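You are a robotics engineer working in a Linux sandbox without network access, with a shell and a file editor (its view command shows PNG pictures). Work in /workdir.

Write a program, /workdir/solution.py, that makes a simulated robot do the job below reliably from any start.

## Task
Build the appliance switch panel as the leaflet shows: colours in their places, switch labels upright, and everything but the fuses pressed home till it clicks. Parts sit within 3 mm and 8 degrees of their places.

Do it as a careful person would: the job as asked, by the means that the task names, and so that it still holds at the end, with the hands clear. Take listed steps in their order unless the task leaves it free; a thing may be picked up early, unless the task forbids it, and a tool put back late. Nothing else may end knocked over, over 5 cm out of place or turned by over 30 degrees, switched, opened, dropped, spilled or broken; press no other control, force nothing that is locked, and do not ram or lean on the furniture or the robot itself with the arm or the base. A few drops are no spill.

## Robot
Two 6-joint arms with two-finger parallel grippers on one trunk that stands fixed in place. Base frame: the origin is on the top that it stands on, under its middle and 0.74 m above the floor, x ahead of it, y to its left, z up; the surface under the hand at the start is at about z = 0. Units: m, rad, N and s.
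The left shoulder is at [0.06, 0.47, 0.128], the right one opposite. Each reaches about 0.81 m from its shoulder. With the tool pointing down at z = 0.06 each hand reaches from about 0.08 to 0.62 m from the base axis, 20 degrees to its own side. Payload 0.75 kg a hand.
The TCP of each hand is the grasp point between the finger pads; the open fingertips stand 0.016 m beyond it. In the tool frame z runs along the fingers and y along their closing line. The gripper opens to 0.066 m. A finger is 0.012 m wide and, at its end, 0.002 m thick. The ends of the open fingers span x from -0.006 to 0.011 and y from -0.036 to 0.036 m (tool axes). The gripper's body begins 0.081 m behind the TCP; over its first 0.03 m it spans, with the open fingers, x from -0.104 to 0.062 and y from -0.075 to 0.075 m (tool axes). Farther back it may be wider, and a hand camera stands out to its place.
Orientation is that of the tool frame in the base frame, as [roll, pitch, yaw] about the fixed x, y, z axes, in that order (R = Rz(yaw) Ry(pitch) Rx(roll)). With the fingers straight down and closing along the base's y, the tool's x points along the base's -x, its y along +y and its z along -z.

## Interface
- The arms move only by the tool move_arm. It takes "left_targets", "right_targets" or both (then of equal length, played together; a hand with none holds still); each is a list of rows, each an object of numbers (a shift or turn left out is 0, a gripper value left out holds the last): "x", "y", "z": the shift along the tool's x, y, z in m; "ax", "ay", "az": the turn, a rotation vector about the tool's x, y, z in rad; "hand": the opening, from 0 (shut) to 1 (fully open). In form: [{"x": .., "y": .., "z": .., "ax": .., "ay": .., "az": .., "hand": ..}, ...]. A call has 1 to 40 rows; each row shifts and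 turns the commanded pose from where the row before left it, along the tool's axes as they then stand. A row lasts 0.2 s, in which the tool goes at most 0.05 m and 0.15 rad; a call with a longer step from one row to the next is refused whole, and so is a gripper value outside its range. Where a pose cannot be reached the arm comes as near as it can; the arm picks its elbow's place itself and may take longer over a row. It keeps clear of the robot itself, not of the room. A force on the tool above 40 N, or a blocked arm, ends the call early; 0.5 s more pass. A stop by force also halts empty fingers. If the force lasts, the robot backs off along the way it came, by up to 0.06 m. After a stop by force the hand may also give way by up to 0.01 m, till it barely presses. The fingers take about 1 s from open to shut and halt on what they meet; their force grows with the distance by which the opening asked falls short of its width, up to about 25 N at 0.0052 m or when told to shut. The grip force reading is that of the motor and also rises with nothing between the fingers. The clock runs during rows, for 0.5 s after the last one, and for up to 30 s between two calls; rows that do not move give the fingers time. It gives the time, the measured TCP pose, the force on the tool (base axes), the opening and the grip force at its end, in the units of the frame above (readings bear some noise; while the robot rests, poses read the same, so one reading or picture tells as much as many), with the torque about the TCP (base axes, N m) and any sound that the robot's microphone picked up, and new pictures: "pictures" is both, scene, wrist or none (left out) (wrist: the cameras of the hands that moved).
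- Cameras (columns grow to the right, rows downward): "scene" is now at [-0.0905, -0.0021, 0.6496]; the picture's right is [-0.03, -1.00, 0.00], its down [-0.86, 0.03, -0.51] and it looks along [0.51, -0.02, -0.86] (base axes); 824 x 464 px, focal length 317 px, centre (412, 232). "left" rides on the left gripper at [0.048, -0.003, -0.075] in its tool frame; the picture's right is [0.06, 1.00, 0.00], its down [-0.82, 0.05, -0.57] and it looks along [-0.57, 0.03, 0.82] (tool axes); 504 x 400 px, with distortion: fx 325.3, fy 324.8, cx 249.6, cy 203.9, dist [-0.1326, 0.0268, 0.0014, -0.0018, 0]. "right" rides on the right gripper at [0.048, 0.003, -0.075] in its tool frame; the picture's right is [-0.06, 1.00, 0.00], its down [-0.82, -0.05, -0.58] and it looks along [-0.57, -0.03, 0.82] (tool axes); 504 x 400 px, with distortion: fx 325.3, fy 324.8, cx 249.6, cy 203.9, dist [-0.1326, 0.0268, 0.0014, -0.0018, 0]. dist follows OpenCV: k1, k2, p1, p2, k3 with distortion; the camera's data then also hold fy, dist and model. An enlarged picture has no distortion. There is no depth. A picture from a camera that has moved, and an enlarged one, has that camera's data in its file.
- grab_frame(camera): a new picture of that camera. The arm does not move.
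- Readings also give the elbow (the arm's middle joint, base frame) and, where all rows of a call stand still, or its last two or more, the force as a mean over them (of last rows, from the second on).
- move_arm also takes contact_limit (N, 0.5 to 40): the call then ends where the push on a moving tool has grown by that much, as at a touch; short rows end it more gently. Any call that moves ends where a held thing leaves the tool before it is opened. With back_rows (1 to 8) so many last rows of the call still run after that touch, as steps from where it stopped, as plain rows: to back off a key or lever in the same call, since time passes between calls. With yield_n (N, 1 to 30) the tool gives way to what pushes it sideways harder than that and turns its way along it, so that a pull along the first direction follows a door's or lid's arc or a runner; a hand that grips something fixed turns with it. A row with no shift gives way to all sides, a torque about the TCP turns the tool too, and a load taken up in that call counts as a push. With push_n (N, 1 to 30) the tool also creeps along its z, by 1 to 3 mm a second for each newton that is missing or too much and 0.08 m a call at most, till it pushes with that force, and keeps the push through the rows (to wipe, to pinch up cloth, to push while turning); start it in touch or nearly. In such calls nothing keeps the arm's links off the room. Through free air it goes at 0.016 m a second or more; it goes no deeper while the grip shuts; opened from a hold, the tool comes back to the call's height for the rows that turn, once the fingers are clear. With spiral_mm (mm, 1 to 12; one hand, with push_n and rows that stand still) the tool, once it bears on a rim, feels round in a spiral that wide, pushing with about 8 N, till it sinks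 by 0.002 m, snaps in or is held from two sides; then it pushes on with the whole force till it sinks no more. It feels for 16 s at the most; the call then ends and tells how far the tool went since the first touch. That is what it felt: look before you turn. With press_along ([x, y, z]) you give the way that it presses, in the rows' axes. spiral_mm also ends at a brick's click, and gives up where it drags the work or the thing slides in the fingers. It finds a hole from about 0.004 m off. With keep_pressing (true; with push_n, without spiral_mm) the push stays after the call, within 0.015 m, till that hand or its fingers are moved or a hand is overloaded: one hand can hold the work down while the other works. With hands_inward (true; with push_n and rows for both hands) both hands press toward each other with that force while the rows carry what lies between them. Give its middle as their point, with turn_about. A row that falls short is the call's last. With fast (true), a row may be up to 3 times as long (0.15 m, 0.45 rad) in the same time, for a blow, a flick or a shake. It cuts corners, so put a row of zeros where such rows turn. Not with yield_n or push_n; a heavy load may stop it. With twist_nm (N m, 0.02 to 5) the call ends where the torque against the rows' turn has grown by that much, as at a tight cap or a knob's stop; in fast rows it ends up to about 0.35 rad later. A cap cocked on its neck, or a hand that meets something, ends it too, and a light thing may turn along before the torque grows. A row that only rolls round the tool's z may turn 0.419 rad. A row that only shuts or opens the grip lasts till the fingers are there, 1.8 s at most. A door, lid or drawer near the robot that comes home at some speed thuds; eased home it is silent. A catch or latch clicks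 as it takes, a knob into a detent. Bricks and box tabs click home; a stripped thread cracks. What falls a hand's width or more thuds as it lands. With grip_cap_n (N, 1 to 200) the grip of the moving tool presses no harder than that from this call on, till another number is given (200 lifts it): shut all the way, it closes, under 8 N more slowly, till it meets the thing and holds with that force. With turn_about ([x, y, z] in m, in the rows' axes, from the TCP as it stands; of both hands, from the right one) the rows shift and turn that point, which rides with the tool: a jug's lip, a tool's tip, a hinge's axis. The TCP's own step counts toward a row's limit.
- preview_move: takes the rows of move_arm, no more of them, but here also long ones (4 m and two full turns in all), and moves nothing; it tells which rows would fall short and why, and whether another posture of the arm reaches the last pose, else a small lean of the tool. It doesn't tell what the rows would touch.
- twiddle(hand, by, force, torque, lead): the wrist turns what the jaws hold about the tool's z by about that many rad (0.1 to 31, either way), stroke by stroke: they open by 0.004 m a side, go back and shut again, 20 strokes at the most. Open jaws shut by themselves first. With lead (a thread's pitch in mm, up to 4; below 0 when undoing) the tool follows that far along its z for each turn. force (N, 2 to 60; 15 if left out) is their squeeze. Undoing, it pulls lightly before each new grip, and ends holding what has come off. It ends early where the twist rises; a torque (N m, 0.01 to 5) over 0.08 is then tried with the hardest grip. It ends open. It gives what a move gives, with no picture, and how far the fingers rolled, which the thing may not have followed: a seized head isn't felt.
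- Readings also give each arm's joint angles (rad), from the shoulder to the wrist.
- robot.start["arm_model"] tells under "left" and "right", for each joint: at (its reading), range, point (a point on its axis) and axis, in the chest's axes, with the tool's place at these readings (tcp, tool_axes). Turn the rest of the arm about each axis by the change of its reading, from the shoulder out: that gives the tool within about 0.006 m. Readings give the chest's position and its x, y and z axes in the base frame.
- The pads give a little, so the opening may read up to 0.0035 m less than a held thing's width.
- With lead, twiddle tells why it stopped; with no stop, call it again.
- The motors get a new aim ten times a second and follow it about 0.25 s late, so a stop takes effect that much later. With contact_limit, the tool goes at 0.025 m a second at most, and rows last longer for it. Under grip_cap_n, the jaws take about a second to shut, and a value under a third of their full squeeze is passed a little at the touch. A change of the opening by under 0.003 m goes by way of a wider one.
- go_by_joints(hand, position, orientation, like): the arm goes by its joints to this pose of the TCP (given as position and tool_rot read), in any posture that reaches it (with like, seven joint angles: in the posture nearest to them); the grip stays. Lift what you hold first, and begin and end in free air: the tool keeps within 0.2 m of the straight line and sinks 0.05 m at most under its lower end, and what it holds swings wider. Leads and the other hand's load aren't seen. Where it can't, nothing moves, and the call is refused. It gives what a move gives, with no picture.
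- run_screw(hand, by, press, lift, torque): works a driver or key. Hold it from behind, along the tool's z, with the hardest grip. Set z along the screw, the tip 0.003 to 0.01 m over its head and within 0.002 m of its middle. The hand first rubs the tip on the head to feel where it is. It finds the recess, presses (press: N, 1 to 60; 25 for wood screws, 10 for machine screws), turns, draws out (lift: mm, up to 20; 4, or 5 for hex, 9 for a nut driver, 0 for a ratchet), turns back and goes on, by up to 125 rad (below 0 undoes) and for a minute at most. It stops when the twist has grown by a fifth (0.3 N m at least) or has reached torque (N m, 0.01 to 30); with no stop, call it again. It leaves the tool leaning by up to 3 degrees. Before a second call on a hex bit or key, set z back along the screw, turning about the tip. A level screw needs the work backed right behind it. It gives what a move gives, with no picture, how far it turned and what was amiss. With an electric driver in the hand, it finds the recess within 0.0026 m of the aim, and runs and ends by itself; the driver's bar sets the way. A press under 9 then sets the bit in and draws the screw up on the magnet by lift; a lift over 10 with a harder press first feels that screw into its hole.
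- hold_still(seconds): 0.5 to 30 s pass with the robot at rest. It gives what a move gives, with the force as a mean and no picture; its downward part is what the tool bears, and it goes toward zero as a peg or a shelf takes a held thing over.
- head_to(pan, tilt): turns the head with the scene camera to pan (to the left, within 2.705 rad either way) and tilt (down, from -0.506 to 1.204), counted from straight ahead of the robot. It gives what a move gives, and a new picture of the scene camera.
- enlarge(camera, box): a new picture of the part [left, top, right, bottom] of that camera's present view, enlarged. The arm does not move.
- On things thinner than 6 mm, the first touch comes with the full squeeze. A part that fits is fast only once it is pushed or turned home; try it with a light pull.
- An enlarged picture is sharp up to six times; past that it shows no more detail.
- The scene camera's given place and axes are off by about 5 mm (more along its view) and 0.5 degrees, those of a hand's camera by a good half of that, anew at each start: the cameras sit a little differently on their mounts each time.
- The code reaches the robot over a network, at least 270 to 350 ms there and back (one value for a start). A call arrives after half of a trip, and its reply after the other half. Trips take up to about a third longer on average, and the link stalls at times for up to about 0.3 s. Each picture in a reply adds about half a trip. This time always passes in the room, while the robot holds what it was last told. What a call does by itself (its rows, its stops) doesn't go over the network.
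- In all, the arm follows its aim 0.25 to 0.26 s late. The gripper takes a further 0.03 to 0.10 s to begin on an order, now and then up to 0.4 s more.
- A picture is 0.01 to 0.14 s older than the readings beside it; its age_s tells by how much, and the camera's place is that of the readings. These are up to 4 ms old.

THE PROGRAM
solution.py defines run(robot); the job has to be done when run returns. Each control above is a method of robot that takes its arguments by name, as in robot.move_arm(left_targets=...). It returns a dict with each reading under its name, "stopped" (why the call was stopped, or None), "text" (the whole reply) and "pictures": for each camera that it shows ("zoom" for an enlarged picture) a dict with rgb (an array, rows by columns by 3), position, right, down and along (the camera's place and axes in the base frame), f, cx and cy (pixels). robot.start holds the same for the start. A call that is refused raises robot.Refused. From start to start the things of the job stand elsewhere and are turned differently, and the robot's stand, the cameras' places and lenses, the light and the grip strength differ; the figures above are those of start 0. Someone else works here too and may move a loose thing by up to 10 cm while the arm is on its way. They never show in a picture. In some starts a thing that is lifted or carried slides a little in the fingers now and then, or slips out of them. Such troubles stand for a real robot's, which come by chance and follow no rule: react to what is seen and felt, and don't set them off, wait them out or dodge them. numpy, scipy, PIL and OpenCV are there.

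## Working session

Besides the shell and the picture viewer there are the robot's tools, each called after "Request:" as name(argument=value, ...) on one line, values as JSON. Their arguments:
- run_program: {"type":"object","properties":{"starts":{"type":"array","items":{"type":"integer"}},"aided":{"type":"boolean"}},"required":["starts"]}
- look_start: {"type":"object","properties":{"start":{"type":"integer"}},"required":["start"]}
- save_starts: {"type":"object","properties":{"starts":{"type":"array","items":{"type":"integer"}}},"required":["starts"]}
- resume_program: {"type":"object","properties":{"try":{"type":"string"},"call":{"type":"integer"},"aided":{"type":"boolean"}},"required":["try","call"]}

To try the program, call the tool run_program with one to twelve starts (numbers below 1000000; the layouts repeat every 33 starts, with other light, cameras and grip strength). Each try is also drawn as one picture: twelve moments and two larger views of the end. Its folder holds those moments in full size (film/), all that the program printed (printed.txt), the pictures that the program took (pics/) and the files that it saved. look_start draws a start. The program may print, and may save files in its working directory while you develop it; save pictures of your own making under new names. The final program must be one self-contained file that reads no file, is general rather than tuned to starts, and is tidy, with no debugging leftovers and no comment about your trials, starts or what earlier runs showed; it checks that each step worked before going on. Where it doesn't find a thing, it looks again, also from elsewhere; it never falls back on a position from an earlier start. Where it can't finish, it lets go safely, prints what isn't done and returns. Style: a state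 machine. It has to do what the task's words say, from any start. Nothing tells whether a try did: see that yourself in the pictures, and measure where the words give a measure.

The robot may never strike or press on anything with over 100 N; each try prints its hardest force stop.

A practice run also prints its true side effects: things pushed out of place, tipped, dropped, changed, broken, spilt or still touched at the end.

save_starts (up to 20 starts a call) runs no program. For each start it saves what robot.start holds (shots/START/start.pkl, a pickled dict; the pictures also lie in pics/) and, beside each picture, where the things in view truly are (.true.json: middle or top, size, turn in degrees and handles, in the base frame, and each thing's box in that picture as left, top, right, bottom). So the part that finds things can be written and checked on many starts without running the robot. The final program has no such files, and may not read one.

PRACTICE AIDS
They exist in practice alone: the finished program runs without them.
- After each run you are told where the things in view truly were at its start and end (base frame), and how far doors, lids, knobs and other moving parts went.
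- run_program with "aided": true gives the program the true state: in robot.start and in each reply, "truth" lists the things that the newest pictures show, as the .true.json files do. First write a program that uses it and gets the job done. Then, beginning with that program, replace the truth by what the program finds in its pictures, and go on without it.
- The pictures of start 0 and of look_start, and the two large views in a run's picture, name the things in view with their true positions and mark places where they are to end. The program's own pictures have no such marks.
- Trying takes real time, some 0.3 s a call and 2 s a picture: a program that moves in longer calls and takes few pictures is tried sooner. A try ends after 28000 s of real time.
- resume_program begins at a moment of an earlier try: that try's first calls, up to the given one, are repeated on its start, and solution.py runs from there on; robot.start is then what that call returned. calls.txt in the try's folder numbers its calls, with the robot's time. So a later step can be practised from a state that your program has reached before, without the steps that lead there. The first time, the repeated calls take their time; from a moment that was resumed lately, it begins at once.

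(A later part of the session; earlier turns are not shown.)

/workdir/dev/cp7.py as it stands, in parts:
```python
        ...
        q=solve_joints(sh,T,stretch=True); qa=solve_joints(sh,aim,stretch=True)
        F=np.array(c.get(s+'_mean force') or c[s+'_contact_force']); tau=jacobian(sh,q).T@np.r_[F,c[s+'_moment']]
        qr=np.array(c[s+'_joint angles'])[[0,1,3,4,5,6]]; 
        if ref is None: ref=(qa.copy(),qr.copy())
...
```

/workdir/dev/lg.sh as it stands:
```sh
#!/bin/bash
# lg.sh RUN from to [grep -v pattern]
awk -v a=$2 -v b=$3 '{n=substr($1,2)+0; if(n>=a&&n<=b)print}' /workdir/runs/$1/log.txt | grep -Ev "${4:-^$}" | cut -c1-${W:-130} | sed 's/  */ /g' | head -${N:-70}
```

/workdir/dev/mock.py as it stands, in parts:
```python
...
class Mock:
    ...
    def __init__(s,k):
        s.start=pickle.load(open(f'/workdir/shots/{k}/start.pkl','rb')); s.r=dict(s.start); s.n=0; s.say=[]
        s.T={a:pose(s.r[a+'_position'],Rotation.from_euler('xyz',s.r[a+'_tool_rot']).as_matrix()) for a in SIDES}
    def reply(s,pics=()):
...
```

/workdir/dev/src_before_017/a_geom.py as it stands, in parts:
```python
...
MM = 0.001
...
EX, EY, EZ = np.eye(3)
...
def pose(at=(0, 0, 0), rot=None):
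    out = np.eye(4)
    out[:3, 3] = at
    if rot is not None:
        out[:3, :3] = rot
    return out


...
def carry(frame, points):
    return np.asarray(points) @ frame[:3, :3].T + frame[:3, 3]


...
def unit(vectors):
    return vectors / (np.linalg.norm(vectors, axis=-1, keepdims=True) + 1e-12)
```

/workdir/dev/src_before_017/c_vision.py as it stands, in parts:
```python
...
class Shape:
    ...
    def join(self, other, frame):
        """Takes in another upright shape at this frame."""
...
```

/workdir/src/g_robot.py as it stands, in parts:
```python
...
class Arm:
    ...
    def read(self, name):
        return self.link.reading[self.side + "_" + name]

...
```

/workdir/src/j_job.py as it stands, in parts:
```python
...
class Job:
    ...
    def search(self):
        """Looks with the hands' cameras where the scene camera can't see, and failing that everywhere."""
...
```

```bash
cd /workdir; cut -c1-800 runs/026_start35/log.txt | head -60
```

```text
[7]   held True 0.79 0.81 [-0.2  0.   0.8  0.1 -0.5 -0. ]
[7] ## took black cap for place 2 21.4
[17]   held True 0.58 0.77 [ 1.8 -0.1  0.2  0.1 -0.4 -0. ]
[17] ## took black fuse for place 2 9.0
[27]   held True 0.84 0.85 [-0.  -0.   0.5  0.  -0.2 -0. ]
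[27] ## took black cap for place 1 21.4
[28]   rel 0.83 0.83 | 0.78 [ 0.2  0.5 31.4 -0.7 -0.3  0.3] F [-3.  5. -1.]
[28] align > insert  
[29]   creep [-0.2 -0.5 -4. ]  > [-0.9 -1.  -3.1] rel [-0.8 -0.5 28.3  0.4] F [ 1. -1.  3.]
[30]   creep [ 0.8  0.5 -4. ]  > [ 0.8  0.6 -4. ] rel [ 0.1  0.1 24.3  0.3] F [-0.  0.  0.]
[31]   creep [-0.1 -0.1 -4. ]  > [ 0.2  0.  -3.3] rel [ 0.2  0.2 21.   0.3] F [ 0. -1.  2.]
[32]   creep [-0.2 -0.2 -4. ]  > [-0.6 -0.1 -3.8] rel [-0.4  0.1 17.2  0.3] F [ 1. -2.  2.]
[33]   creep [ 0.4 -0.1 -4. ]  > [-0.1  0.3 -3.8] rel [-0.5  0.4 13.4  0.3] F [ 0. -1.  2.]
[34]   creep [ 0.5 -0.4 -4. ]  > [ 0.3 -0.1 -4.1] rel [-0.2  0.3  9.3  0.3] F [ 0. -1.  1.]
[35]   creep [ 0.2 -0.3 -4. ]  > [ 0.3 -0.3 -3.9] rel [0.1 0.  5.4 0.3] F [ 1. -1.  2.]
[36]   creep [-0.1 -0.  -4. ]  > [ 0.4 -0.  -3. ] rel [ 0.6 -0.   2.4  0.3] F [ 2. -2.  2.]
[37]   rel 0.74 0.81 | 0.82 [ 0.2 -0.2  1.8 -0.3 -0.   0.3] F [ 1. -1.  2.]
[37] insert > release  
[37] next release
[44] ## cap 15 left elbow 1.05  -0.1,-0.6,9.1<0.1,0.2/1,0,2 | -0.6,0.1,0.1<0.1,0.2/2,-0,2 | -0.2,-0.0,3.0<0.1,-0.2/-5,-0,-1
[62]    !! heard: snap
[62]    wramp cap no fuse 1:-0.8,0.1,3.4<0.3,-0.2/1,0,0 2:-0.3,0.2,3.4<0.2,-0.1/4,0,1 3:0.1,0.2,3.3<0.0,-0.2/3,-0,1 4:-0.8,0.0,3.3<0.3,-0.3/-4,-0,-1 5:-0.8,0.0,3.4<0.3,-0.3/-1,-0,0 6:-0.1,0.0,3.2<0.1,-0.3/2,0,1 7:-0.4,0.1,2.9<0.2,-0.3/-2,0,0 8:-0.5,0.1,2.7<0.3,-0.3/1,0,1 9:-0.8,-0.1,1.5<0.4,-0.3/1,-0,1 10:-1.1,-0.1,1.0<0.4,-0.3/2,0,2 11:-1.5,-0.8,-0.6<0.6,-0.4/-2,0,1 12:-1.5,-0.6,-0.7<0.6,-0.4/1,-0,4 13:-1.6,-0.4,-0.8<0.6,-0.2/-1,-0,5 14:-1.7,-0.4,-0.8<0.7,-0.2/-1,-0,5 15:-1.7,-0.5,-0.9<0.7,-0.2/1,-0,7 16:-1.6,-0.5,-1.0<0.6,-0.2/2,-0,10 17:-1.5,-0.4,-1.9<0.9,-0.2/-2,-0,8 *snap
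[65]    wramp  -5.66667:-1.4,-0.4,-1.9<0.8,-0.2/4,0,9 -11.3333:-1.3,-0.3,-1.8<0.8,-0.2/2,0,4 -17:-1.3,-0.6,-1.1<0.8,-0.2/-2,-0,-2
[66]    lift -1.4,-0.5,6.9<0.7,-0.2/1,0,-2
[70] ## cap 45 left elbow 1.22  -0.0,-0.2,10.4<0.1,-0.1/3,0,2 | 1.0,-0.3,7.8<-0.2,-0.1/2,0,2 | 0.4,-0.2,2.4<-0.3,-0.1/1,0,1
[84]    wramp fuse 1.5:1.1,-0.4,-0.4<-0.6,0.2/4,0,0 3:0.6,-0.3,-0.4<-0.5,0.2/-2,-0,-1 4.5:0.5,-0.4,-0.4<-0.5,0.2/1,-0,1 6:0.7,-0.9,-0.3<-0.5,0.1/-3,-0,-1 7.5:0.4,-0.7,-0.3<-0.4,0.0/-3,-0,-0 9:0.2,-0.8,-0.5<-0.4,0.0/0,-0,2 10.5:0.9,-0.6,-1.1<-0.4,0.0/0,-0,2 12:-0.4,-0.5,-4.9<0.2,0.1/-3,0,0 13.5:-0.2,-0.5,-5.1<0.2,0.1/1,-0,5 15:-0.3,-0.5,-5.1<0.2,0.1/2,0,10 16.5:-0.3,-0.5,-5.1<0.1,0.2/-2,0,9 18:-0.3,-0.5,-5.2<0.1,0.2/3,0,12
[87]    wramp  -6:-0.3,-0.5,-5.1<0.1,0.2/0,1,8 -12:-0.7,-0.6,-4.9<0.2,0.1/-2,0,0 -18:0.3,-0.9,-3.3<0.0,0.0/-2,0,-2
[88]    lift 2.4,-0.8,5.3<-0.3,0.0/-0,-0,-3
```

```bash
cd /workdir; for k in 33 34 35 36 37 38 39 41 42 43 44 45; do echo "== $k"; grep -n -E "pop|## net" runs/019_start$k/log.txt | grep -v -E "tap|## cap placed" | grep -v "!! heard" | head -4 | cut -c1-260; done
```

```text
== 33
335:[378] ## net 0
== 34
428:[720] ## net -1
== 35
338:[381] ## net 0
== 36
349:[390] ## net -1
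== 37
319:[347] ## net 0
== 38
196:[330]   push barrel -45 owed 1 : 3.2/1 2.0/1 1.4/2 0.4/6 0.3/10 0.3/10 0.2/15*pop 0.3/6 8.2/-2 10.0/-3
228:[445]   push barrel -45 owed 1 : 2.8/2 2.4/2 0.2/3 0.1/7 0.1/5 0.1/10 -0.1/18*pop 0.2/7 8.2/-3 11.4/-1
258:[543]   push barrel 45 owed 1 : 5.0/-0 4.9/2 0.9/-0 0.7/10 0.7/6 0.5/16*pop 0.8/-0 6.5/-2 9.0/-2
463:[820] ## net -1
== 39
325:[358] ## net 0
== 41
361:[385] ## net 0
== 42
417:[708] ## net -2
== 43
84:[127]   push barrel -15 owed 1 : 7.1/1 2.1/1*snap 2.1/1 8.4/1*pop+pop 9.0/-2
352:[420] ## net 0
== 44
351:[382] ## net 0
== 45
314:[345] ## net 0
```

```bash
cd /workdir; for k in 33 34 35 36 37 38 39 41 42 43 44 45; do echo "== $k"; awk '/## net/{exit} /plan > approach/{p=$0} /heard:.*pop/{print substr(p,1,90); print "    ",$0}' runs/019_start$k/log.txt | head -6| cut -c1-200; done
```

```text
== 33
== 34
[190] plan > approach == brown fuse -> brown fuse for place 1 | right tilt 5 yaw 15>60 ope
     [202]    !! heard: pop
[633] plan > approach == black cap -> black cap for place 1 | right tilt 10 yaw -30>60 ope
     [650]    !! heard: pop
[655] plan > approach == black cap -> black cap for place 2 | right tilt 5 yaw 15>75 open 
     [671]    !! heard: pop
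== 35
[315] plan > approach == black cap -> black cap for place 3 | right tilt 25 yaw 15>60 open
     [329]    !! heard: pop
== 36
[306] plan > approach == black cap -> black cap for place 1 | right tilt 10 yaw 0>60 open 
     [322]    !! heard: pop
== 37
== 38
[182] plan > approach == white fuse cover -> white fuse cover | right tilt 5 yaw -35>89 op
     [327]    !! heard: pop
[182] plan > approach == white fuse cover -> white fuse cover | right tilt 5 yaw -35>89 op
     [442]    !! heard: pop
[182] plan > approach == white fuse cover -> white fuse cover | right tilt 5 yaw -35>89 op
     [466]    !! heard: pop
== 39
== 41
== 42
[180] plan > approach == brown fuse -> brown fuse for place 1 | right tilt 15 yaw 15>45 op
     [193]    !! heard: pop
[643] plan > approach == black cap -> black cap for place 2 | right tilt 10 yaw 0>60 open 
     [660]    !! heard: pop
== 43
[107] plan > approach == green barrel -> green barrel for place 3 | left tilt 40 yaw -45>-
     [126]    !! heard: pop, pop
== 44
== 45
```

```bash
cd /workdir; N=26 W=150 dev/lg.sh 019_start34 196 208; echo; N=22 W=150 dev/lg.sh 019_start42 186 198; echo;  N=18 W=150 dev/lg.sh 019_start35 322 333; echo; N=16 W=150 dev/lg.sh 019_start36 316 326; echo; N=24 W=150 dev/lg.sh 019_start43 114 128
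```

```text
[197] held True 0.83 0.83 [-0.3 -0.1 -0. 0. -0.1 -0. ]
[197] grasp > bring opening 9.1 held [-0.1 -0.1 -0. 0. 0. -0. ] 
[198] rel 0.91 | 0.83 [ 0.9 1.6 49. 0.2 -0.3 -0. ] F [2. 2. 2.]
[198] bring > align 
[199] rel 0.92 | 0.87 [ 0.8 -0.2 35.7 0. 0.1 0.1] F [-0. 2. 3.]
[199] align > insert 
[200] creep [-0.8 0.2 -4. ] > [-0.3 -0.6 -5.7] rel [ 0.5 -0.9 30. 0.1] F [2. 2. 2.]
[201] creep [-0.5 0.9 -4. ] > [-0.5 0.8 -4.7] rel [-0.1 -0.1 25.4 -0. ] F [-0. 0. 2.]
[202] !! heard: pop
[202] creep [ 0.1 0.1 -4. ] > [ 0.1 -0.1 -4.4] rel [-0. -0.2 21. -0. ] F [2. 2. 2.]
[203] creep [ 0. 0. -4.] > [-0.1 0. -4.2] rel [-0.1 -0.2 16.8 -0.1] F [1. 1. 2.]
[204] rel 0.87 0.85 | 0.87 [-0.1 -0.4 16.4 0.1 0.3 -0. ] F [1. 1. 2.]
[204] insert > release 
[205] release > inspect 
[207] inspect > audit share 0.88 [ 0.1 -0.2 1.2 0.3 0.2 0. ] 
[208] audit > mend orange barrel for place 1 unclicked 1 

[188] held True 0.84 0.85 [ 0.6 0.2 -0.3 -0.2 0. 0.1]
[188] grasp > bring opening 8.7 held [ 1.2 0.2 -0.5 -0.2 0.3 0.1] 
[189] rel 0.90 | 0.83 [-1.5 -1. 47.4 -0.1 -0. 0. ] F [1. 1. 2.]
[189] bring > align 
[190] rel 0.91 | 0.86 [ 0.2 -0. 38.6 -0.1 -0.1 -0.2] F [-1. 0. 2.]
[190] align > insert 
[191] creep [-0.2 0. -4.2] > [-0. -0.5 -3.6] rel [ 0.2 -0.5 35. -0.3] F [0. 1. 2.]
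[192] creep [-0.2 0.5 -4.2] > [ 0.2 0.4 -6.8] rel [ 0.3 -0.1 28.1 -0.3] F [1. 2. 2.]
[193] !! heard: pop
[193] creep [-0.3 0.1 -4.2] > [-0.5 -0. -5.7] rel [-0.2 -0.1 22.4 -0.2] F [2. 2. 2.]
[194] creep [ 0. 0. -4.2] > [-0.4 -0.5 -6. ] rel [-0.5 -0.5 16.4 -0.1] F [1. 2. 1.]
[195] rel 0.82 0.85 | 0.85 [-0.6 -0.7 16.1 0.2 0.2 -0. ] F [1. 2. 1.]
[195] insert > release 
[196] release > inspect 
[198] inspect > audit share 0.87 [ 0.3 -0.5 1.5 0.9 -0.1 -0. ] 

[322] held True 0.86 0.86 [ 0. -0.2 -0.2 -0. -0.1 0. ]
[322] grasp > bring opening 21.1 held [ 0.2 -0.2 0. -0. -0.2 0. ] 
[324] rel 0.75 0.77 | 0.71 [-1.9 0.7 44.7 0.4 -0.4 0.2] F [1. 2. 3.]
[324] bring > align 
[325] rel 0.79 0.82 | 0.73 [-0.1 -0.1 28.1 -0.2 0.2 0.1] F [ 0. -0. 2.]
[325] align > insert 
[326] creep [ 0.1 0.1 -4.9] > [ 1.2 0.4 -4. ] rel [ 1.1 0.3 24.1 0.1] F [0. 1. 2.]
[327] creep [-1.1 -0.3 -4.9] > [-0.7 -0.4 -6.4] rel [ 0.3 -0.1 17.7 0.1] F [ 0. -0. 0.]
[328] creep [-0.3 0.1 -4.8] > [-0.2 -1. -6.8] rel [ 0.1 -1. 11. 0.1] F [1. 2. 2.]
[329] !! heard: pop
[329] creep [-0.1 1. -4.8] > [ 0.9 1.5 -0.9] rel [ 1.1 0.6 10.1 -0.1] F [1. 1. 6.]
[330] !! heard: snap
[330] creep [-1.1 -0.6 -5.8] rub 1.0 > [-0.4 0. -7.4] rel [0.7 0.6 2.6 0. ] F [-1. -1. 0.]
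[331] rel 0.68 0.67 0.71 | 0.76 [ 0.6 0.5 2.6 0. 0.3 -0.1] F [ 0. -0. 1.]
[331] insert > release 

[316] rel 0.85 0.87 | 0.81 [-1.2 -0.5 43.5 -0.1 -0.2 0. ] F [1. 2. 2.]
[316] bring > align 
[317] rel 0.85 0.87 | 0.83 [ 2.4 -0.8 27.9 -0.2 0.1 0. ] F [ 0. -0. 2.]
[317] align > insert 
[318] creep [-2.4 0.8 -4. ] > [-2.3 1.8 -4.3] rel [-0. 0.9 23.6 -0. ] F [-1. -1. 1.]
[319] creep [ 0. -0.9 -4. ] > [-0.5 -1. -4.9] rel [-0.5 -0.1 18.7 -0.1] F [1. 2. 2.]
[320] creep [ 0.5 0.1 -4. ] > [-0.3 -0.2 -5.4] rel [-0.8 -0.3 13.3 -0.1] F [1. 1. 3.]
[321] creep [ 0.8 0.3 -4. ] > [ 0.5 -0.1 -3.2] rel [-0.3 -0.4 10.1 -0.2] F [1. 2. 9.]
[322] !! heard: pop
[322] creep [ 0.3 0.4 -4. ] > [-0. -0.4 -4.5] rel [-0.4 -0.8 5.5 -0.2] F [1. 2. 2.]
[323] creep [ 0.4 0.8 -4. ] > [ 0.3 0.4 -2.7] rel [-0.1 -0.4 2.8 -0.3] F [1. 1. 3.]
[324] rel 0.87 0.89 | 0.80 [ 0.2 -0.2 2.7 0.6 0.1 -0.3] F [1. 1. 3.]
[324] insert > release 

[114] held True 0.82 0.82 [-0.2 -0.2 -0.1 0.2 -0.1 -0.4]
[114] grasp > bring opening 20.0 held [ 0.3 -0.2 0.1 0.2 0.2 -0.4] 
[116] rel 0.81 0.81 | 0.89 [-3. -0.5 45.4 0.1 0.2 -0.4] F [ 2. -1. 1.]
[116] bring > align 
[117] rel 0.77 0.78 | 0.90 [ 2.3 0.7 30.9 -0.1 -0. 0.1] F [-1. 3. 0.]
[117] align > insert 
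[118] creep [-2.3 -0.7 -6.6] > [-2. -0.6 -8.2] rel [-0.2 -0.2 22.7 0.6] F [-1. 0. 1.]
[119] creep [ 0.2 0.2 -6.6] > [ 0.5 0. -6.2] rel [ 0.1 -0.1 16.5 0.8] F [ 0. -1. 2.]
[120] creep [-0. 0. -4.] > [-0. -0.4 -3.2] rel [ 0.1 -0.5 13.3 0.8] F [-0. -1. 2.]
[121] rel 0.79 0.79 | 0.89 [ 0.1 -0.3 12.8 -0.4 1. 0.8] F [ 0. -0. 2.]
[121] insert > release 
[122] release > press 
[124] !! heard: snap
[124] creep [-0. -0. -1.] rub 1.0 > [-2.3 0.6 -5. ] F [-2. 4. 1.]
[126] !! heard: pop, pop
[126] creep [0. 0. 5.] > [ 0.5 -0.9 6.3] F [ 3. -5. 1.]
[127] push barrel -15 owed 1 : 7.1/1 2.1/1*snap 2.1/1 8.4/1*pop+pop 9.0/-2
[127] press > inspect 
```

```bash
cd /workdir; for k in 34 42; do grep -E "push|audit|heard|## |plan > app" runs/019_start$k/log.txt | awk -F'[][]' '$2>195' | head -30 | cut -c1-190; echo; done
```

```text
[202]    !! heard: pop
[207] inspect > audit share 0.88 [ 0.1 -0.2  1.2  0.3  0.2  0. ] 
[208] audit > mend orange barrel for place 1 unclicked 1 
[220]   push barrel 45 owed 1 : 2.3/-2 0.9/-1 0.6/3 0.6/4 0.6/8 0.4/17 0.6/2 5.8/-1 6.3/-2
[222] mend > audit  
[223] audit > mend blue barrel for place 2 unclicked 1 
[237]   push barrel 15 owed 1 : 2.1/-1 0.7/0 0.6/2 0.6/5 0.5/9 0.5/13 0.5/10 0.5/15 0.6/-1 5.3/-1 6.7/-1
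[239] mend > audit  
[240] audit > mend white fuse cover unclicked 1 
[251]   push fuse cover 0.0 owed 1 : 3.5/1 0.9/3 0.8/6 0.8/9 0.8/10 0.8/12 0.7/18 0.7/19 0.8/10 5.0/-4
[253] mend > audit  
[254] audit > mend green barrel for place 3 unclicked 1 
[268]   push barrel -15 owed 1 : 2.8/-1 2.8/-0 1.7/0 0.2/2 0.2/6 0.1/9 0.1/10 0.1/13 0.1/3 4.7/-3 6.7/-2
[270] mend > audit  
[271] audit > mend yellow barrel for place 4 unclicked 1 
[286]   push barrel -45 owed 1 : 3.2/-0 3.4/-2 3.6/1 3.6/-0 4.0/0 4.6/0 4.6/-1 4.7/1 4.5/2 4.6/-3 10.3/-3 12.0/-4
[288] mend > audit  
[289] audit > mend orange barrel for place 1 unclicked 1 
[301]   push barrel 45 owed 1 : 2.9/-2 2.1/-0 0.9/2 0.8/3 0.7/12 0.7/12 0.7/2 6.0/-3 6.8/-3
[303] mend > audit  
[304] audit > shake white fuse cover unclicked 1 
[322]   push fuse cover 0.0 owed 1 : 2.8/3 1.2/2 0.7/11 0.7/8 0.7/11 0.6/18 0.7/15 0.6/21 0.7/9 4.7/-2
[324] mend > audit  
[325] audit > mend orange barrel for place 1 unclicked 1 
[337]   push barrel 45 owed 1 : 1.7/-2 1.2/0 1.2/2 1.1/4 1.0/11 1.0/10 1.0/6 5.7/-3 7.0/-1
[339] mend > audit  
[340] audit > mend blue barrel for place 2 unclicked 1 
[354]   push barrel 15 owed 1 : 2.4/2 0.4/4 0.4/11 0.4/11 0.4/12 0.4/19 0.4/14 0.4/19 0.4/11 4.3/-3 5.0/-3
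[356] mend > audit  
[357] audit > mend white fuse cover unclicked 1 

[198] inspect > audit share 0.87 [ 0.3 -0.5  1.5  0.9 -0.1 -0. ] 
[199] audit > mend orange barrel for place 1 unclicked 1 
[211]   push barrel 45 owed 1 : 3.9/0 3.3/0 2.5/-2 2.6/1 2.3/0 2.1/7 2.3/-1 4.4/-3 6.4/-3
[213] mend > audit  
[214] audit > mend blue barrel for place 2 unclicked 1 
[228]   push barrel 15 owed 1 : 3.7/-0 1.5/-1 1.3/7 1.3/5 1.1/13 1.2/10 1.1/12 1.1/13 1.3/3 3.0/-3 3.4/-2
[230] mend > audit  
[231] audit > mend white fuse cover unclicked 1 
[242]   push fuse cover 0.0 owed 1 : 3.6/2 1.0/5 0.9/6 1.0/6 1.0/9 0.8/14 0.8/14 0.7/19 0.8/9 3.5/-3
[244] mend > audit  
[245] audit > mend green barrel for place 3 unclicked 1 
[259]   push barrel -15 owed 1 : 2.5/1 0.7/0 0.6/5 0.5/5 0.5/10 0.5/9 0.4/16 0.4/19 0.5/7 0.8/-3 1.7/-2
[261] mend > audit  
[262] audit > mend yellow barrel for place 4 unclicked 1 
[275]   push barrel -45 owed 1 : 5.4/1 2.1/2 -0.0/2 -0.0/6 -0.1/12 -0.0/9 -0.0/13 -0.0/6 3.3/-4 4.9/-2
[277] mend > audit  
[278] audit > mend orange barrel for place 1 unclicked 1 
[290]   push barrel 45 owed 1 : 2.7/-1 2.3/1 1.5/3 1.3/11 1.2/7 1.2/9 1.3/3 5.1/-0 4.8/0
[292] mend > audit  
[293] audit > shake white fuse cover unclicked 1 
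[311]   push fuse cover 0.0 owed 1 : 4.6/2 1.9/3 0.9/3 0.7/10 0.7/8 0.6/15 0.6/14 0.5/20 0.8/6 6.5/-0
[313] mend > audit  
[314] audit > mend orange barrel for place 1 unclicked 1 
[326]   push barrel 45 owed 1 : 3.3/2 2.2/4 2.1/4 2.0/7 1.9/12 1.8/16 1.9/10 6.1/-2 6.8/-0
[328] mend > audit  
[329] audit > mend blue barrel for place 2 unclicked 1 
[343]   push barrel 15 owed 1 : 3.7/2 1.2/2 1.0/7 0.9/9 0.9/7 0.8/16 0.9/14 0.8/16 0.9/8 3.4/-1 3.8/-1
[345] mend > audit  
[346] audit > mend white fuse cover unclicked 1 
[357]   push fuse cover 0.0 owed 1 : 4.0/3 1.5/1 1.2/3 1.0/7 1.0/7 0.6/17 0.6/12 0.6/14 0.7/10 4.3/-3
```

```bash
cd /workdir; sed -n 1,158p src/d_parts.py | grep -n -A14 -E "^def (barrel_shape|cap_shape|fuse_shape|cover_shape|yoke_shape|finger_shape|hand_points)" | cut -c1-170 | head -120
```

```text
28:def yoke_shape(fused):
29-    shape = Shape(2.0)
30-    shape.tier((46, 150), 0, 8)
31-    for y in SLOTS:
32-        if fused:
33-            shape.ring((0, y, 8), 18.2)
34-        else:
35-            shape.rect((0, y, 8), (32.6, 20.6))
36-        shape.rect((-21.1, y, 8), (3.6, 22))
37-    for y in (68, -68):
38-        shape.ring((0 if fused else 9, y, 8), 8.7 if (y > 0) == fused else 6.2)
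39-    return shape
40-
41-
42:def cover_shape(fused):
43-    shape = Shape(2.0)
44-    shape.tier((52, 156), 0, 13)
45-    for y in SLOTS:
46-        if fused:
47-            shape.ring((0, y, 13), 22.6, bright=1)
48-        else:
49-            shape.rect((0, y, 13), (32.9, 23.1), bright=1)
50-    return shape
51-
52-
53:def barrel_shape():
54-    shape = Shape(1.0)
55-    shape.tier(18, 0, 22, 1.3, None)
56-    shape.tier(26, 22, 24, 0.4, 0.4)
57-    shape.tier(21, 24, 36, None, 0.8)
58-    shape.tier(16, 36, 41, None, 0.75)
59-    shape.ring((0, 0, 40.2), 10.8, ((-0.7, 0.7), (-0.7, 0.7)), bright=1)
60-    shape.ring((0, 0, 41), 12.4, ((0, 1), (-0.7, 0.7)))
61-    return shape
62-
63-
64-def switch_shape():
65-    """The white bar on the rocker lies toward +x."""
66-    shape = Shape(1.0)
67-    shape.tier((32.1, 20), 0, 22, 0.5, None)
--
77:def fuse_shape():
78-    shape = Shape(0.8)
79-    shape.tier(10, 0, 7.3, 0.85, None, weight=0.5)
80-    shape.tier(10, 7.3, 31, None, None)
81-    shape.tier(10, 31, 38, None, 0.85)
82-    for z in (7.3, 31):
83-        shape.ring((0, 0, z), 10, ((1, 0), (1, 0)))
84-    return shape
85-
86-
87:def cap_shape():
88-    shape = Shape(1.0)
89-    shape.tier(22, 0, 20, 0.0, 1.0)
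90-    return shape
91-
92-
93-def fuse_rack_shape():
94-    shape = Shape(2.0)
95-    shape.tier((28, 168), 0, 19)
96-    for y in (-63, -21, 21, 63):
97-        shape.ring((0, y, 19), 10.7, bright=1)
98-    return shape
99-
100-
101-def yoke_rack_shape():
--
123:def finger_shape(opening):
124-    """The outline of the fingertips in the tool's frame; opening in m."""
125-    shape = Shape(0.8)
126-    for sign in (1, -1):
127-        front, back, outer, flank, heel = (np.array([x, sign * (opening / MM / 2 + y), z]) for x, y, z in (
128-            (8.67, -0.13, 16), (-1.22, -0.2, 16), (8.67, 1.5, 16), (13.09, 12.05, -7), (-12.83, 3.03, -16.2)))
129-        shape.line(front, back, EX, EX, bright=EZ, count=12)
130-        shape.line(front, outer, EX, EX, bright=EZ, count=3)
131-        shape.line(outer, flank, EX, EX, bright=EZ, count=24)
132-        shape.line(back, heel, EX, EX, bright=-EX, count=24)
133-    return shape
134-
135-
136-def jaw_shape(opening):
137-    """What the fingers and their carriages hide, in the tool's frame; opening in m."""
--
146:def hand_points(opening):
147-    """Points on the outside of the hand in the tool's frame: those of the fingers, then those of the body."""
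148-    fingers = []
149-    for z in (16, 10, 3, -5, -14, -24, -36, -50, -64):
150-        back, front = np.interp(-z, (-16, 16, 50), (-4, -14, -26)), np.interp(-z, (-16, 16, 50), (10, 16, 24))
151-        outer = np.interp(-z, (-16, 7, 30), (2, 12.5, 20))
152-        fingers += [(x, sign * (opening / MM / 2 + y), z) for sign in (1, -1) for y in (0, outer)
153-                    for x in np.linspace(back, front, 4)]
154-    body = list(product((-25, 25), np.linspace(-75, 75, 7), (-81, -111)))
155-    body += product((38, 62), (-12, 12), (-66, -88))
156-    body += product((-104, -80, -55), (-24, 24), (-100, -150))
157-    body += product((-32, 32), (-36, 36), (-135, -170, -200, -235))
158-    return np.array(fingers) * MM, np.array(body) * MM
```

```bash
cd /workdir; ls shots/0/pics; python3 -c "
import json;d=json.load(open('shots/0/pics/000_scene.true.json'));print(str(d)[:900])"; ls runs/026_start35 | head -30; tail -5 runs/026_start35/printed.txt
```

```text
000_left.json
000_left.png
000_left.true.json
000_right.json
000_right.png
000_right.true.json
000_scene.json
000_scene.png
000_scene.true.json
{'time_s': 0.0, 'things': [{'name': 'brown fuse', 'centre': [0.559, -0.363, 0.019], 'size': [0.01, 0.01, 0.038], 'yaw': 42.0, 'tilt': 0, 'foot_top_z': [0.0, 0.038], 'box': [532, 138, 540, 151]}, {'name': 'black fuse', 'centre': [0.279, -0.433, 0.019], 'size': [0.01, 0.01, 0.038], 'yaw': -34.0, 'tilt': 0, 'foot_top_z': [0.0, 0.038], 'box': [588, 225, 600, 237]}, {'name': 'brown fuse', 'centre': [0.329, -0.119, 0.019], 'size': [0.01, 0.01, 0.038], 'yaw': 108.0, 'tilt': 0, 'foot_top_z': [0.0, 0.038], 'box': [453, 211, 459, 223]}, {'name': 'red fuse', 'centre': [0.541, -0.427, 0.019], 'size': [0.01, 0.01, 0.038], 'yaw': 38.0, 'tilt': 0, 'foot_top_z': [0.0, 0.038], 'box':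 [556, 143, 565, 155]}, {'name': 'fuse yoke', 'centre': [0.365, 0.235, 0.018], 'size': [0.15, 0.046, 0.008], 'yaw': -90.0, 'tilt': 0, 'foot_top_z': [0.014, 0.022], 'box': [273, 199, 340, 218]}, {'name': 'fuse cover', 'centre'
calls.txt
events.pkl
film
film.png
fits.pkl
log.pkl
log.txt
p0002_left.jpg
p0007_left.jpg
p0012_left.jpg
p0017_left.jpg
p0022_left.jpg
p0027_left.jpg
p0028_left.jpg
p0037_left.jpg
p0040_left.jpg
p0041_left.jpg
p0067_left.jpg
p0090_scene.jpg
pics
printed.txt
solution.py
```

```bash
cd /workdir; cat > /tmp/a.py <<'E'
import re,glob
rows=[]
for f in sorted(glob.glob('runs/017_start*/log.txt')):
    cur=None
    for l in open(f):
        m=re.search(r'plan > approach == .* -> (.*) \| (\w+) tilt (-?\d+) yaw (-?\d+)>(-?\d+).* elb ([\d.]+) ([\d.]+)',l)
        if m: cur=m.groups()
        if 'push cap' in l and cur and 'cap' in cur[0]:
            t=l.split(' : ')[1].split(); y=l.split()[3]
            snd='+'.join(x.split('*')[1] for x in t if '*' in x)
            k=[i for i,x in enumerate(t) if '*' in x]
            rows.append((int(cur[2]),cur[1][0],cur[4],cur[6],y,f.split('start')[1][:2].strip('/'),snd,' '.join(t[max(k[0]-3,0):k[0]+4]) if k else '')); cur=None
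for r in sorted(rows): print(*r)
E
python3 /tmp/a.py | cut -c1-150
```

```text
-20 r -105 1.04 45 14 snap 3.1/9 3.0/8 2.8/9 2.4/7*snap 2.7/3 2.7/-3
-20 r 90 1.18 -45 19 snap 3.5/4 3.4/6 3.3/8 2.3/10*snap 2.4/3 6.4/-3
-10 r -60 1.33 -45 9  
4 r 74 1.32 15 8 snap+pop 1.8/11 1.7/8 1.7/9 0.7/11*snap 1.1/3*pop 2.1/-3
4 r 74 1.55 -45 5 snap 1.8/9 1.7/8 1.3/9 0.4/14*snap 0.5/7 3.7/-2
5 r 44 1.32 15 5 snap 1.7/8 1.6/8 0.9/9 0.5/15*snap 0.7/3 4.2/-2
5 r 59 1.18 45 5 snap+pop 1.4/10 1.2/6 1.1/9 0.4/7*snap+pop 0.5/7 5.1/-2
5 r 74 1.44 -15 5 snap 1.1/10 0.7/8 0.6/9 0.2/9*snap 0.5/3 4.2/-2
5 r 74 1.45 -15 8 snap+pop+snap 1.5/10 1.2/9 1.0/8 0.5/8*snap 0.6/6*pop+snap 6.5/-2
5 r 74 1.56 -45 8 snap 1.8/9 1.6/8 1.5/9 0.8/10*snap 0.9/5 4.8/-4
5 r 75 1.20 -15 9 snap 1.6/6 1.4/10 1.3/11 0.5/6*snap 0.5/2 5.8/-4
5 r 75 1.29 15 1 snap 1.4/3 1.2/7 1.3/10 0.4/10*snap 0.3/10 4.0/-0
5 r 75 1.30 15 16 snap+pop+snap 1.6/9 1.4/10 1.4/9 1.0/11*snap+pop+snap 1.1/4 5.2/-2
5 r 75 1.31 15 19 snap 1.8/8 1.3/7 1.2/10 0.9/12*snap 0.9/9 4.9/-3
5 r 75 1.42 -15 1 snap+pop 1.2/8 1.0/6 0.9/8 0.0/10*snap 0.2/2*pop 3.2/-3
5 r 75 1.43 -15 16 snap 1.9/4 1.6/8 0.3/12*snap 0.3/12 4.3/-4
5 r 75 1.44 -15 19 snap+pop 1.7/6 1.4/7 1.3/8 0.7/8*snap+pop 0.8/7 5.7/-3
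5 r 75 1.53 -45 1 snap 1.0/10 1.0/10 0.9/10 -0.0/10*snap 0.1/6 4.6/-2
5 r 75 1.54 -45 16 snap 2.1/3 1.9/5 1.7/10 0.5/11*snap 0.6/8 5.0/-3
10 r 45 1.27 45 1 snap 2.6/2 2.2/10*snap 2.1/6 5.7/-3
10 r 45 1.28 45 16 snap+pop 2.5/7 2.4/9 2.4/11 1.3/13*snap+pop 1.6/2 5.2/-1
10 r 59 1.30 45 8 snap 2.5/6 2.4/9 2.3/10 1.4/5*snap 1.5/8 4.9/-2
10 r 60 1.17 15 9 snap 1.9/11 1.9/7 1.8/8 1.0/12*snap 1.1/7 5.1/-3
10 r 60 1.20 -45 18 snap 2.0/7 1.8/6 1.9/9 1.1/7*snap 0.7/6 3.4/-3
10 r 60 1.24 -45 17 snap+pop 2.0/6 1.7/9 1.4/10 0.8/10*snap+pop 0.9/3 5.8/-2
10 r 60 1.24 -45 7 snap 2.0/8 1.9/11 1.8/11 1.0/5*snap 1.0/4 4.7/-2
10 r 60 1.26 -45 14 snap 2.3/7 1.5/9 1.5/8 1.1/11*snap 1.5/3 8.1/-3
10 r 60 1.29 45 19 snap 2.5/4 2.4/7*snap 2.4/7 5.0/-2
15 r 60 1.14 45 9 snap+pop 2.3/10 2.2/9 2.1/12 1.3/8*snap+pop 1.4/7 4.5/-3
15 r 60 1.17 -15 18 snap 2.4/7 2.3/8 2.2/11 1.3/12*snap 1.3/7 5.7/-2
15 r 60 1.21 -15 12 snap+pop 2.7/4 2.6/3 2.5/6 1.3/12*snap 1.6/1*pop 9.6/-2
15 r 60 1.21 -15 17 snap+pop 2.5/9 2.2/8 2.2/8 1.5/11*snap+pop 1.5/9 2.0/-3
15 r 60 1.21 -15 7 snap 2.7/6 2.5/6 2.2/10 1.2/9*snap 1.5/2 10.4/-1
15 r 60 1.22 -15 14 snap+pop 2.5/9 2.4/8 2.2/10 1.7/6*snap+pop 2.1/1 2.1/-0
15 r 60 1.36 -45 12 snap+pop 2.5/10 2.2/8 2.2/11 1.5/9*snap+pop 1.6/5 7.1/-2
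20 r 60 1.14 15 18 snap+pop 2.9/2 3.0/5 2.9/8 1.8/11*snap+pop 2.0/1 4.6/-4
20 r 60 1.17 15 12  
20 r 60 1.17 15 17 snap 3.3/2 3.2/5 3.1/6 2.1/5*snap 2.3/2 2.2/-3
20 r 60 1.17 15 7 snap 2.6/8 2.4/7 2.1/10 1.7/8*snap 2.0/2 4.5/-2
20 r 60 1.19 15 14 snap+pop 2.8/8 2.8/10 2.5/10 2.0/10*snap+pop 2.1/7 7.6/-2
20 r 60 1.20 -45 2 snap 2.8/4 2.7/8 2.7/8 2.3/7*snap 2.3/2 7.2/-3
25 l -45 1.74 45 2 snap 3.8/7 3.7/8 3.6/8 2.7/6*snap 2.7/7 7.0/-2
25 l -60 1.57 45 12 snap+pop+pop+snap 3.1/9 2.9/9 2.8/9 2.0/10*snap+pop+pop 2.1/6*snap 7.3/-2
25 r 60 1.10 45 18 snap+pop+pop+snap 3.5/10 3.5/7 3.3/10 2.4/13*snap+pop 2.2/7*pop 9.7/-3*snap
25 r 60 1.13 45 17 snap+pop 3.4/8 3.4/10 3.4/9 2.6/9*snap+pop 2.7/6 5.6/-2
25 r 60 1.13 45 7 snap 3.6/7 3.6/6 3.5/10 2.5/10*snap 2.7/2 2.9/-2
25 r 60 1.17 -15 2 snap+pop+snap 3.8/4 3.8/6 3.2/10 2.8/9*snap+pop+snap 2.8/8 6.9/-3
30 r 60 1.12 15 2 snap+pop 4.0/6 3.8/5 3.8/9 2.6/10*snap+pop 2.6/8 6.3/-2
```

```bash
cd /workdir; cat > /tmp/a.py <<'E'
import re,glob,pickle
exec(''.join(open(f).read()+'\n' for f in ['src/a_geom.py','src/b_kin.py']))
np.set_printoptions(linewidth=220,suppress=True,formatter={'float':lambda x:'%4.1f'%x})
TIP=np.array([3.7,0,16])*MM
rows=[]
for f in sorted(glob.glob('runs/017_start*/log.txt')):
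    cur=None; L=pickle.load(open(f.replace('.txt','.pkl'),'rb'))
    for l in open(f):
        m=re.search(r'plan > approach == .* -> (.*) \| (\w+) tilt (-?\d+) yaw (-?\d+)>(-?\d+).* elb ([\d.]+) ([\d.]+)',l)
        if m: cur=m.groups()
        if 'push cap' in l and cur and 'cap' in cur[0]:
            t=l.split(' : ')[1].split(); y=int(l.split()[3]); n=int(l[1:l.index(']')]); D=L[n-len(t):n]; s=cur[1]; S=np.array([.06,.47 if s=='left' else -.47,.128])
            k=[i for i,x in enumerate(t) if '*' in x]
            if k:
                k=k[0]; T=[pose(d[s+'_position'],Rotation.from_euler('xyz',d[s+'_tool_rot']).as_matrix()) for d in D]
                P=np.array([x[:3,3] for x in T]); r=unit((P[0]-S)*(1,1,0)); A=np.array([r,np.cross(EZ,r),EZ]); P=np.array([carry(x,TIP) for x in T])@A.T*1e3
                F=np.array([d[s+'_contact_force'] for d in D])@A.T; Q=np.array([d[s+'_joint angles'] for d in D])[:,[0,1,3,4,5]]*1e3
                c=next(i for i in range(k+1) if P[i,2]-P[k-1,2]<.8)
                out='POP' if 'pop' in t[k] else 'late' if 'pop' in ''.join(t[k:]) else 'ok'
                rows.append((out,int(cur[2]),s[0],'%3d'%y,'pre',(P[k-1]-P[c])[:2],'F',F[max(k-3,c):k].mean(0),'snap',P[k]-P[k-1],'dq',(Q[k]-Q[k-1]).round().astype(int),'F',F[k],'unl',(P[k+1]-P[k]),F[k+1]))
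            cur=None
for r in sorted(rows,key=lambda r:r[:2]): print(*r)
E
python3 /tmp/a.py | cut -c1-170
```

```text
POP 5 r  15 pre [-0.0 -0.3] F [ 1.4 -0.5  9.5] snap [-0.3  0.4 -0.4] dq [0 0 4 0 0] F [ 0.2 -0.2 10.6] unl [-0.4  0.1  0.1] [-3.6  0.8  4.2]
POP 5 r -15 pre [-0.5 -0.9] F [-1.2  0.4  7.3] snap [-0.0  0.4 -0.6] dq [ 2  1 -1  0  1] F [-1.2  0.1  7.5] unl [ 0.3  0.2  0.1] [-0.4  0.4  7.1]
POP 5 r  45 pre [-0.8 -0.1] F [-2.2 -0.2  8.3] snap [ 0.3  0.2 -0.7] dq [ 0  2 -2  0  0] F [-5.0 -0.3  7.4] unl [ 0.3  0.0  0.1] [-0.2 -0.1  7.4]
POP 10 r  45 pre [ 0.1 -0.2] F [-1.2  0.1  9.2] snap [-0.2  0.1 -1.1] dq [0 2 0 2 0] F [-1.8  1.2 13.2] unl [-0.4 -0.0  0.3] [-2.4  0.2  1.9]
POP 10 r -45 pre [ 0.7  0.1] F [-1.0  0.2  8.6] snap [-0.7 -0.1 -0.6] dq [ 0  1  0 -1  2] F [-4.0 -0.6 10.0] unl [-0.1  0.1  0.1] [-2.3 -0.9  3.2]
POP 15 r -45 pre [-0.1  0.8] F [ 0.5  0.4  9.4] snap [-0.4 -0.7 -0.7] dq [ 0  0  1 -1  0] F [-2.0 -0.3  9.3] unl [-0.1 -0.1  0.1] [-1.1  0.1  5.2]
POP 15 r -15 pre [-0.7 -0.3] F [ 4.6 -0.1  9.0] snap [-0.7  0.5 -0.5] dq [0 0 2 0 1] F [ 0.7  0.6  6.2] unl [ 0.1 -0.2  0.4] [ 5.3  0.5  1.0]
POP 15 r -15 pre [ 0.3 -0.3] F [-1.1  0.7  8.2] snap [-0.6  0.2 -0.7] dq [0 0 2 0 0] F [-0.7 -0.4 10.8] unl [-0.1  0.1  0.0] [ 1.6  0.6  8.8]
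POP 15 r  45 pre [ 0.4 -0.3] F [ 0.4  0.2 10.3] snap [-0.3  0.4 -0.8] dq [ 0  0  3  1 -2] F [-2.3  0.8  7.9] unl [ 0.1 -0.0  0.1] [ 0.9  0.1  6.8]
POP 20 r  15 pre [ 0.7  0.8] F [ 0.1  0.0  8.9] snap [-0.4 -0.5 -0.5] dq [ 0  0  0 -4  0] F [ 0.0 -0.9 10.1] unl [-0.1 -0.2  0.1] [-1.5 -0.1  6.7]
POP 20 r  15 pre [-0.5  0.3] F [-2.6  0.3  5.1] snap [ 0.7 -0.4 -1.1] dq [ 0  0  5  0 -8] F [ 1.8 -0.5 11.0] unl [-0.9 -0.3  0.2] [ 0.8 -0.2  1.3]
POP 25 l  45 pre [ 0.0  0.8] F [-0.2  0.3  9.0] snap [-0.2 -0.7 -0.9] dq [0 2 0 3 2] F [-1.7 -0.3  9.5] unl [ 0.1 -0.2  0.1] [-1.7 -0.9  5.7]
POP 25 r  45 pre [ 0.1 -1.0] F [-0.5 -0.3  8.8] snap [-0.1  0.7 -0.8] dq [ 0  0 -2  4  2] F [-6.8 -0.5  9.4] unl [ 0.1  0.0  0.1] [-2.5  0.2  5.9]
POP 25 r  45 pre [ 0.6  0.5] F [-1.1 -0.0  9.0] snap [-0.4 -0.4 -0.9] dq [ 0  0  3 -1 -2] F [-1.0 -0.5 12.6] unl [-0.2 -0.1 -0.1] [-2.9 -0.5  6.9]
POP 25 r -15 pre [ 1.5 -0.1] F [-0.2  0.1  6.8] snap [-0.8  0.1 -0.3] dq [0 0 1 4 3] F [-0.4 -0.5  9.3] unl [-0.2  0.1 -0.1] [-0.3 -0.4  7.9]
POP 30 r  15 pre [ 0.3  0.1] F [-3.6 -0.1  6.5] snap [ 1.2 -0.1 -1.3] dq [  0   2   1   0 -12] F [-4.0 -0.6 10.1] unl [ 0.2  0.1  0.0] [-2.2  0.6  7.7]
late 4 r  15 pre [-0.3  0.2] F [ 2.1 -0.4  9.7] snap [ 0.2 -0.0 -1.0] dq [ 0  0  4  0 -5] F [ 4.5 -0.8 10.9] unl [-0.9 -0.1  0.4] [-2.3  0.3  2.8]
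late 5 r -15 pre [-1.0 -0.2] F [ 0.0 -0.8  7.5] snap [ 0.2  0.0 -0.9] dq [ 0  2  0  0 -4] F [ 3.5 -0.2  9.5] unl [-1.2 -0.0  0.2] [-1.4 -0.5  2.1]
late 5 r -15 pre [-0.2 -0.8] F [-1.2 -0.9  9.0] snap [ 0.5  0.7 -0.5] dq [1 2 0 2 0] F [-0.1  2.2  8.4] unl [ 0.0  0.0  0.1] [-0.5  1.4  5.6]
late 15 r -15 pre [-0.0  0.0] F [-3.8  0.7  4.3] snap [-0.1 -0.2 -1.2] dq [ 0  0  3 -2 -5] F [ 2.8  0.5 12.2] unl [-0.7 -0.0  0.3] [-1.5 -0.6  1.4]
ok -20 r  45 pre [ 0.6  0.1] F [ 3.1 -0.3  8.7] snap [ 0.3 -0.3 -0.4] dq [ 0  0  0 -2  0] F [ 5.3 -0.8  7.2] unl [-0.0 -0.2  0.3] [ 3.4 -0.8  2.6]
ok -20 r -45 pre [ 0.0  0.1] F [-1.0 -0.8  6.2] snap [-0.1 -0.2 -1.0] dq [ 0  0  3  0 -2] F [ 3.0 -1.3  9.5] unl [-0.1 -0.0  0.1] [-4.2 -1.4  3.0]
ok 4 r -45 pre [-0.3  0.0] F [ 1.1  0.2  8.4] snap [ 0.3  0.0 -0.9] dq [ 0  0  3  0 -5] F [ 3.8  0.6 13.6] unl [-0.1  0.1  0.1] [ 1.6  0.5  6.8]
ok 5 r  15 pre [ 0.1  0.1] F [-0.9 -0.9  6.8] snap [ 0.1 -0.2 -0.9] dq [ 0  2  0  0 -2] F [-0.8 -0.5 10.0] unl [ 0.0  0.0 -0.1] [-0.5 -0.7  9.7]
ok 5 r -45 pre [ 0.3 -0.1] F [-1.5 -0.3  9.8] snap [-0.4 -0.2 -0.9] dq [-2  2  2  0  0] F [-0.4  0.3 10.5] unl [ 0.0  0.0  0.1] [-0.1 -0.3  6.1]
ok 5 r -15 pre [ 0.1 -0.1] F [ 2.1 -0.6  5.9] snap [ 0.1 -0.2 -1.3] dq [ 0  0  6  0 -6] F [ 5.2 -0.6 11.8] unl [ 0.0  0.0  0.0] [ 3.2 -0.3 12.2]
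ok 5 r -45 pre [ 0.1 -0.0] F [-0.2 -0.9  5.8] snap [-0.5 -0.2 -1.2] dq [ 0  0  4  0 -3] F [ 2.3  0.9 10.7] unl [ 0.0  0.0  0.1] [-2.1 -0.5  8.3]
ok 5 r  15 pre [-0.6  0.4] F [-2.5 -0.7  8.2] snap [ 0.8 -0.6 -0.4] dq [ 0  0  0  0 -5] F [ 1.2 -0.2 12.2] unl [ 0.0  0.0  0.0] [ 0.2 -1.0  8.9]
ok 5 r  15 pre [-0.6 -0.3] F [-0.7  0.4  8.6] snap [ 1.0  0.1 -0.4] dq [ 0  0  0  0 -7] F [ 1.2  0.2 15.1] unl [-0.3 -0.0  0.2] [-3.1  1.2  3.0]
ok 5 r -15 pre [-1.1 -0.1] F [-2.0  0.2  8.9] snap [ 0.6  0.1 -0.3] dq [ 0  0  0  0 -2] F [-0.5  0.3  9.1] unl [ 0.3  0.1  0.3] [-2.4  0.3  2.9]
ok 5 r -45 pre [ 0.1 -0.5] F [ 1.4 -0.0  8.3] snap [-0.5  0.4 -0.7] dq [ 0  0  3  2 -3] F [ 0.4  1.8 10.4] unl [-0.1  0.1  0.1] [-0.6  0.8  5.0]
ok 5 r -15 pre [ 0.2  0.1] F [ 0.5 -0.3  8.9] snap [-0.3  0.1 -0.8] dq [0 2 0 0 2] F [-3.6  0.7  6.1] unl [ 0.0  0.0  0.0] [-3.2  0.8  1.6]
ok 10 r  45 pre [ 0.0  0.0] F [ 1.9 -1.0  1.7] snap [ 0.9  0.0 -0.5] dq [ 0  0  4  0 -7] F [ 3.3  0.5  9.5] unl [ 0.0 -0.0 -0.1] [-2.0 -0.7  6.4]
ok 10 r -45 pre [-0.3  0.3] F [ 2.1  1.2  8.6] snap [-0.2 -0.4 -0.4] dq [0 0 0 0 2] F [-2.0  0.2 11.1] unl [-0.3  0.0  0.4] [-4.3  1.2  3.3]
ok 10 r -45 pre [-0.3 -0.3] F [-2.6 -0.5  7.5] snap [ 0.9  0.1 -0.8] dq [ 0  0  2  0 -3] F [ 3.3 -0.2  7.0] unl [-0.2  0.1 -0.4] [ 2.1  0.5  6.0]
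ok 10 r  45 pre [ 0.0  0.0] F [ 1.7 -0.3  3.5] snap [ 0.5  0.2 -0.1] dq [ 0  0  2  0 -3] F [ 2.4 -0.7  7.0] unl [ 0.0  0.0  0.0] [-2.8  0.5  6.8]
ok 10 r -45 pre [ 0.4 -0.1] F [ 2.1 -0.0 10.0] snap [-0.8 -0.4 -0.8] dq [0 0 0 2 2] F [-2.8 -0.4  4.8] unl [ 0.1 -0.0  0.0] [-1.5  0.2  3.7]
ok 10 r  45 pre [ 0.2  0.2] F [ 1.2  0.1  8.0] snap [-0.4 -0.1 -0.9] dq [ 0  2  0 -2  4] F [-1.0  0.4  4.7] unl [ 0.2 -0.0  0.1] [ 2.1 -0.3  8.1]
ok 10 r  15 pre [-0.2  0.0] F [-1.8  0.5  8.6] snap [-0.1  0.0 -0.8] dq [ 0  0  4  0 -3] F [ 0.6  0.1 12.4] unl [ 0.1 -0.0  0.1] [-5.6 -0.0  6.8]
ok 15 r -15 pre [ 0.2 -0.1] F [-1.2 -0.0  8.5] snap [ 0.0 -0.6 -0.9] dq [-2  1  2  0 -2] F [ 0.5 -0.5 11.5] unl [ 0.1  0.2  0.0] [-1.8 -0.6  6.8]
ok 15 r -15 pre [ 1.7 -0.0] F [-0.4 -0.6  7.3] snap [-0.8  0.0 -1.0] dq [0 0 0 0 1] F [-1.2 -0.1  8.7] unl [-0.7  0.0  0.3] [-4.9 -1.4  1.6]
ok 20 r  15 pre [-0.9 -0.2] F [-2.6  0.5  4.3] snap [ 0.2  0.4 -1.0] dq [ 0  0  1  2 -2] F [-3.4 -0.1  5.0] unl [-0.6 -0.1  0.2] [-1.2  0.4  2.0]
ok 20 r -45 pre [ 0.9  0.3] F [ 0.8 -0.1  6.8] snap [-0.6 -0.0 -0.4] dq [ 0  0 -2  0  4] F [ 2.9  0.3  6.8] unl [ 0.5 -0.0  0.0] [ 2.6  0.3  2.4]
ok 20 r  15 pre [ 0.9  0.2] F [ 1.2  0.3  8.3] snap [-0.6 -0.0 -0.4] dq [0 0 0 1 0] F [-1.7  0.2  7.8] unl [-0.7 -0.0  0.3] [-4.2 -0.3  1.5]
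ok 25 l  45 pre [-0.0 -0.0] F [-0.9 -0.9  7.7] snap [-0.6  0.1 -0.9] dq [ 0  0  3  0 -6] F [ 0.6 -0.9  6.5] unl [-0.1 -0.1  0.0] [ 2.3 -0.9  7.0]
ok 25 r  45 pre [ 0.7  0.5] F [-1.8 -0.7  7.6] snap [-0.7 -0.5 -1.0] dq [-2  1  2  0  2] F [ 1.1 -2.6 10.3] unl [-0.1  0.0  0.2] [-2.5 -0.6  2.0]
```

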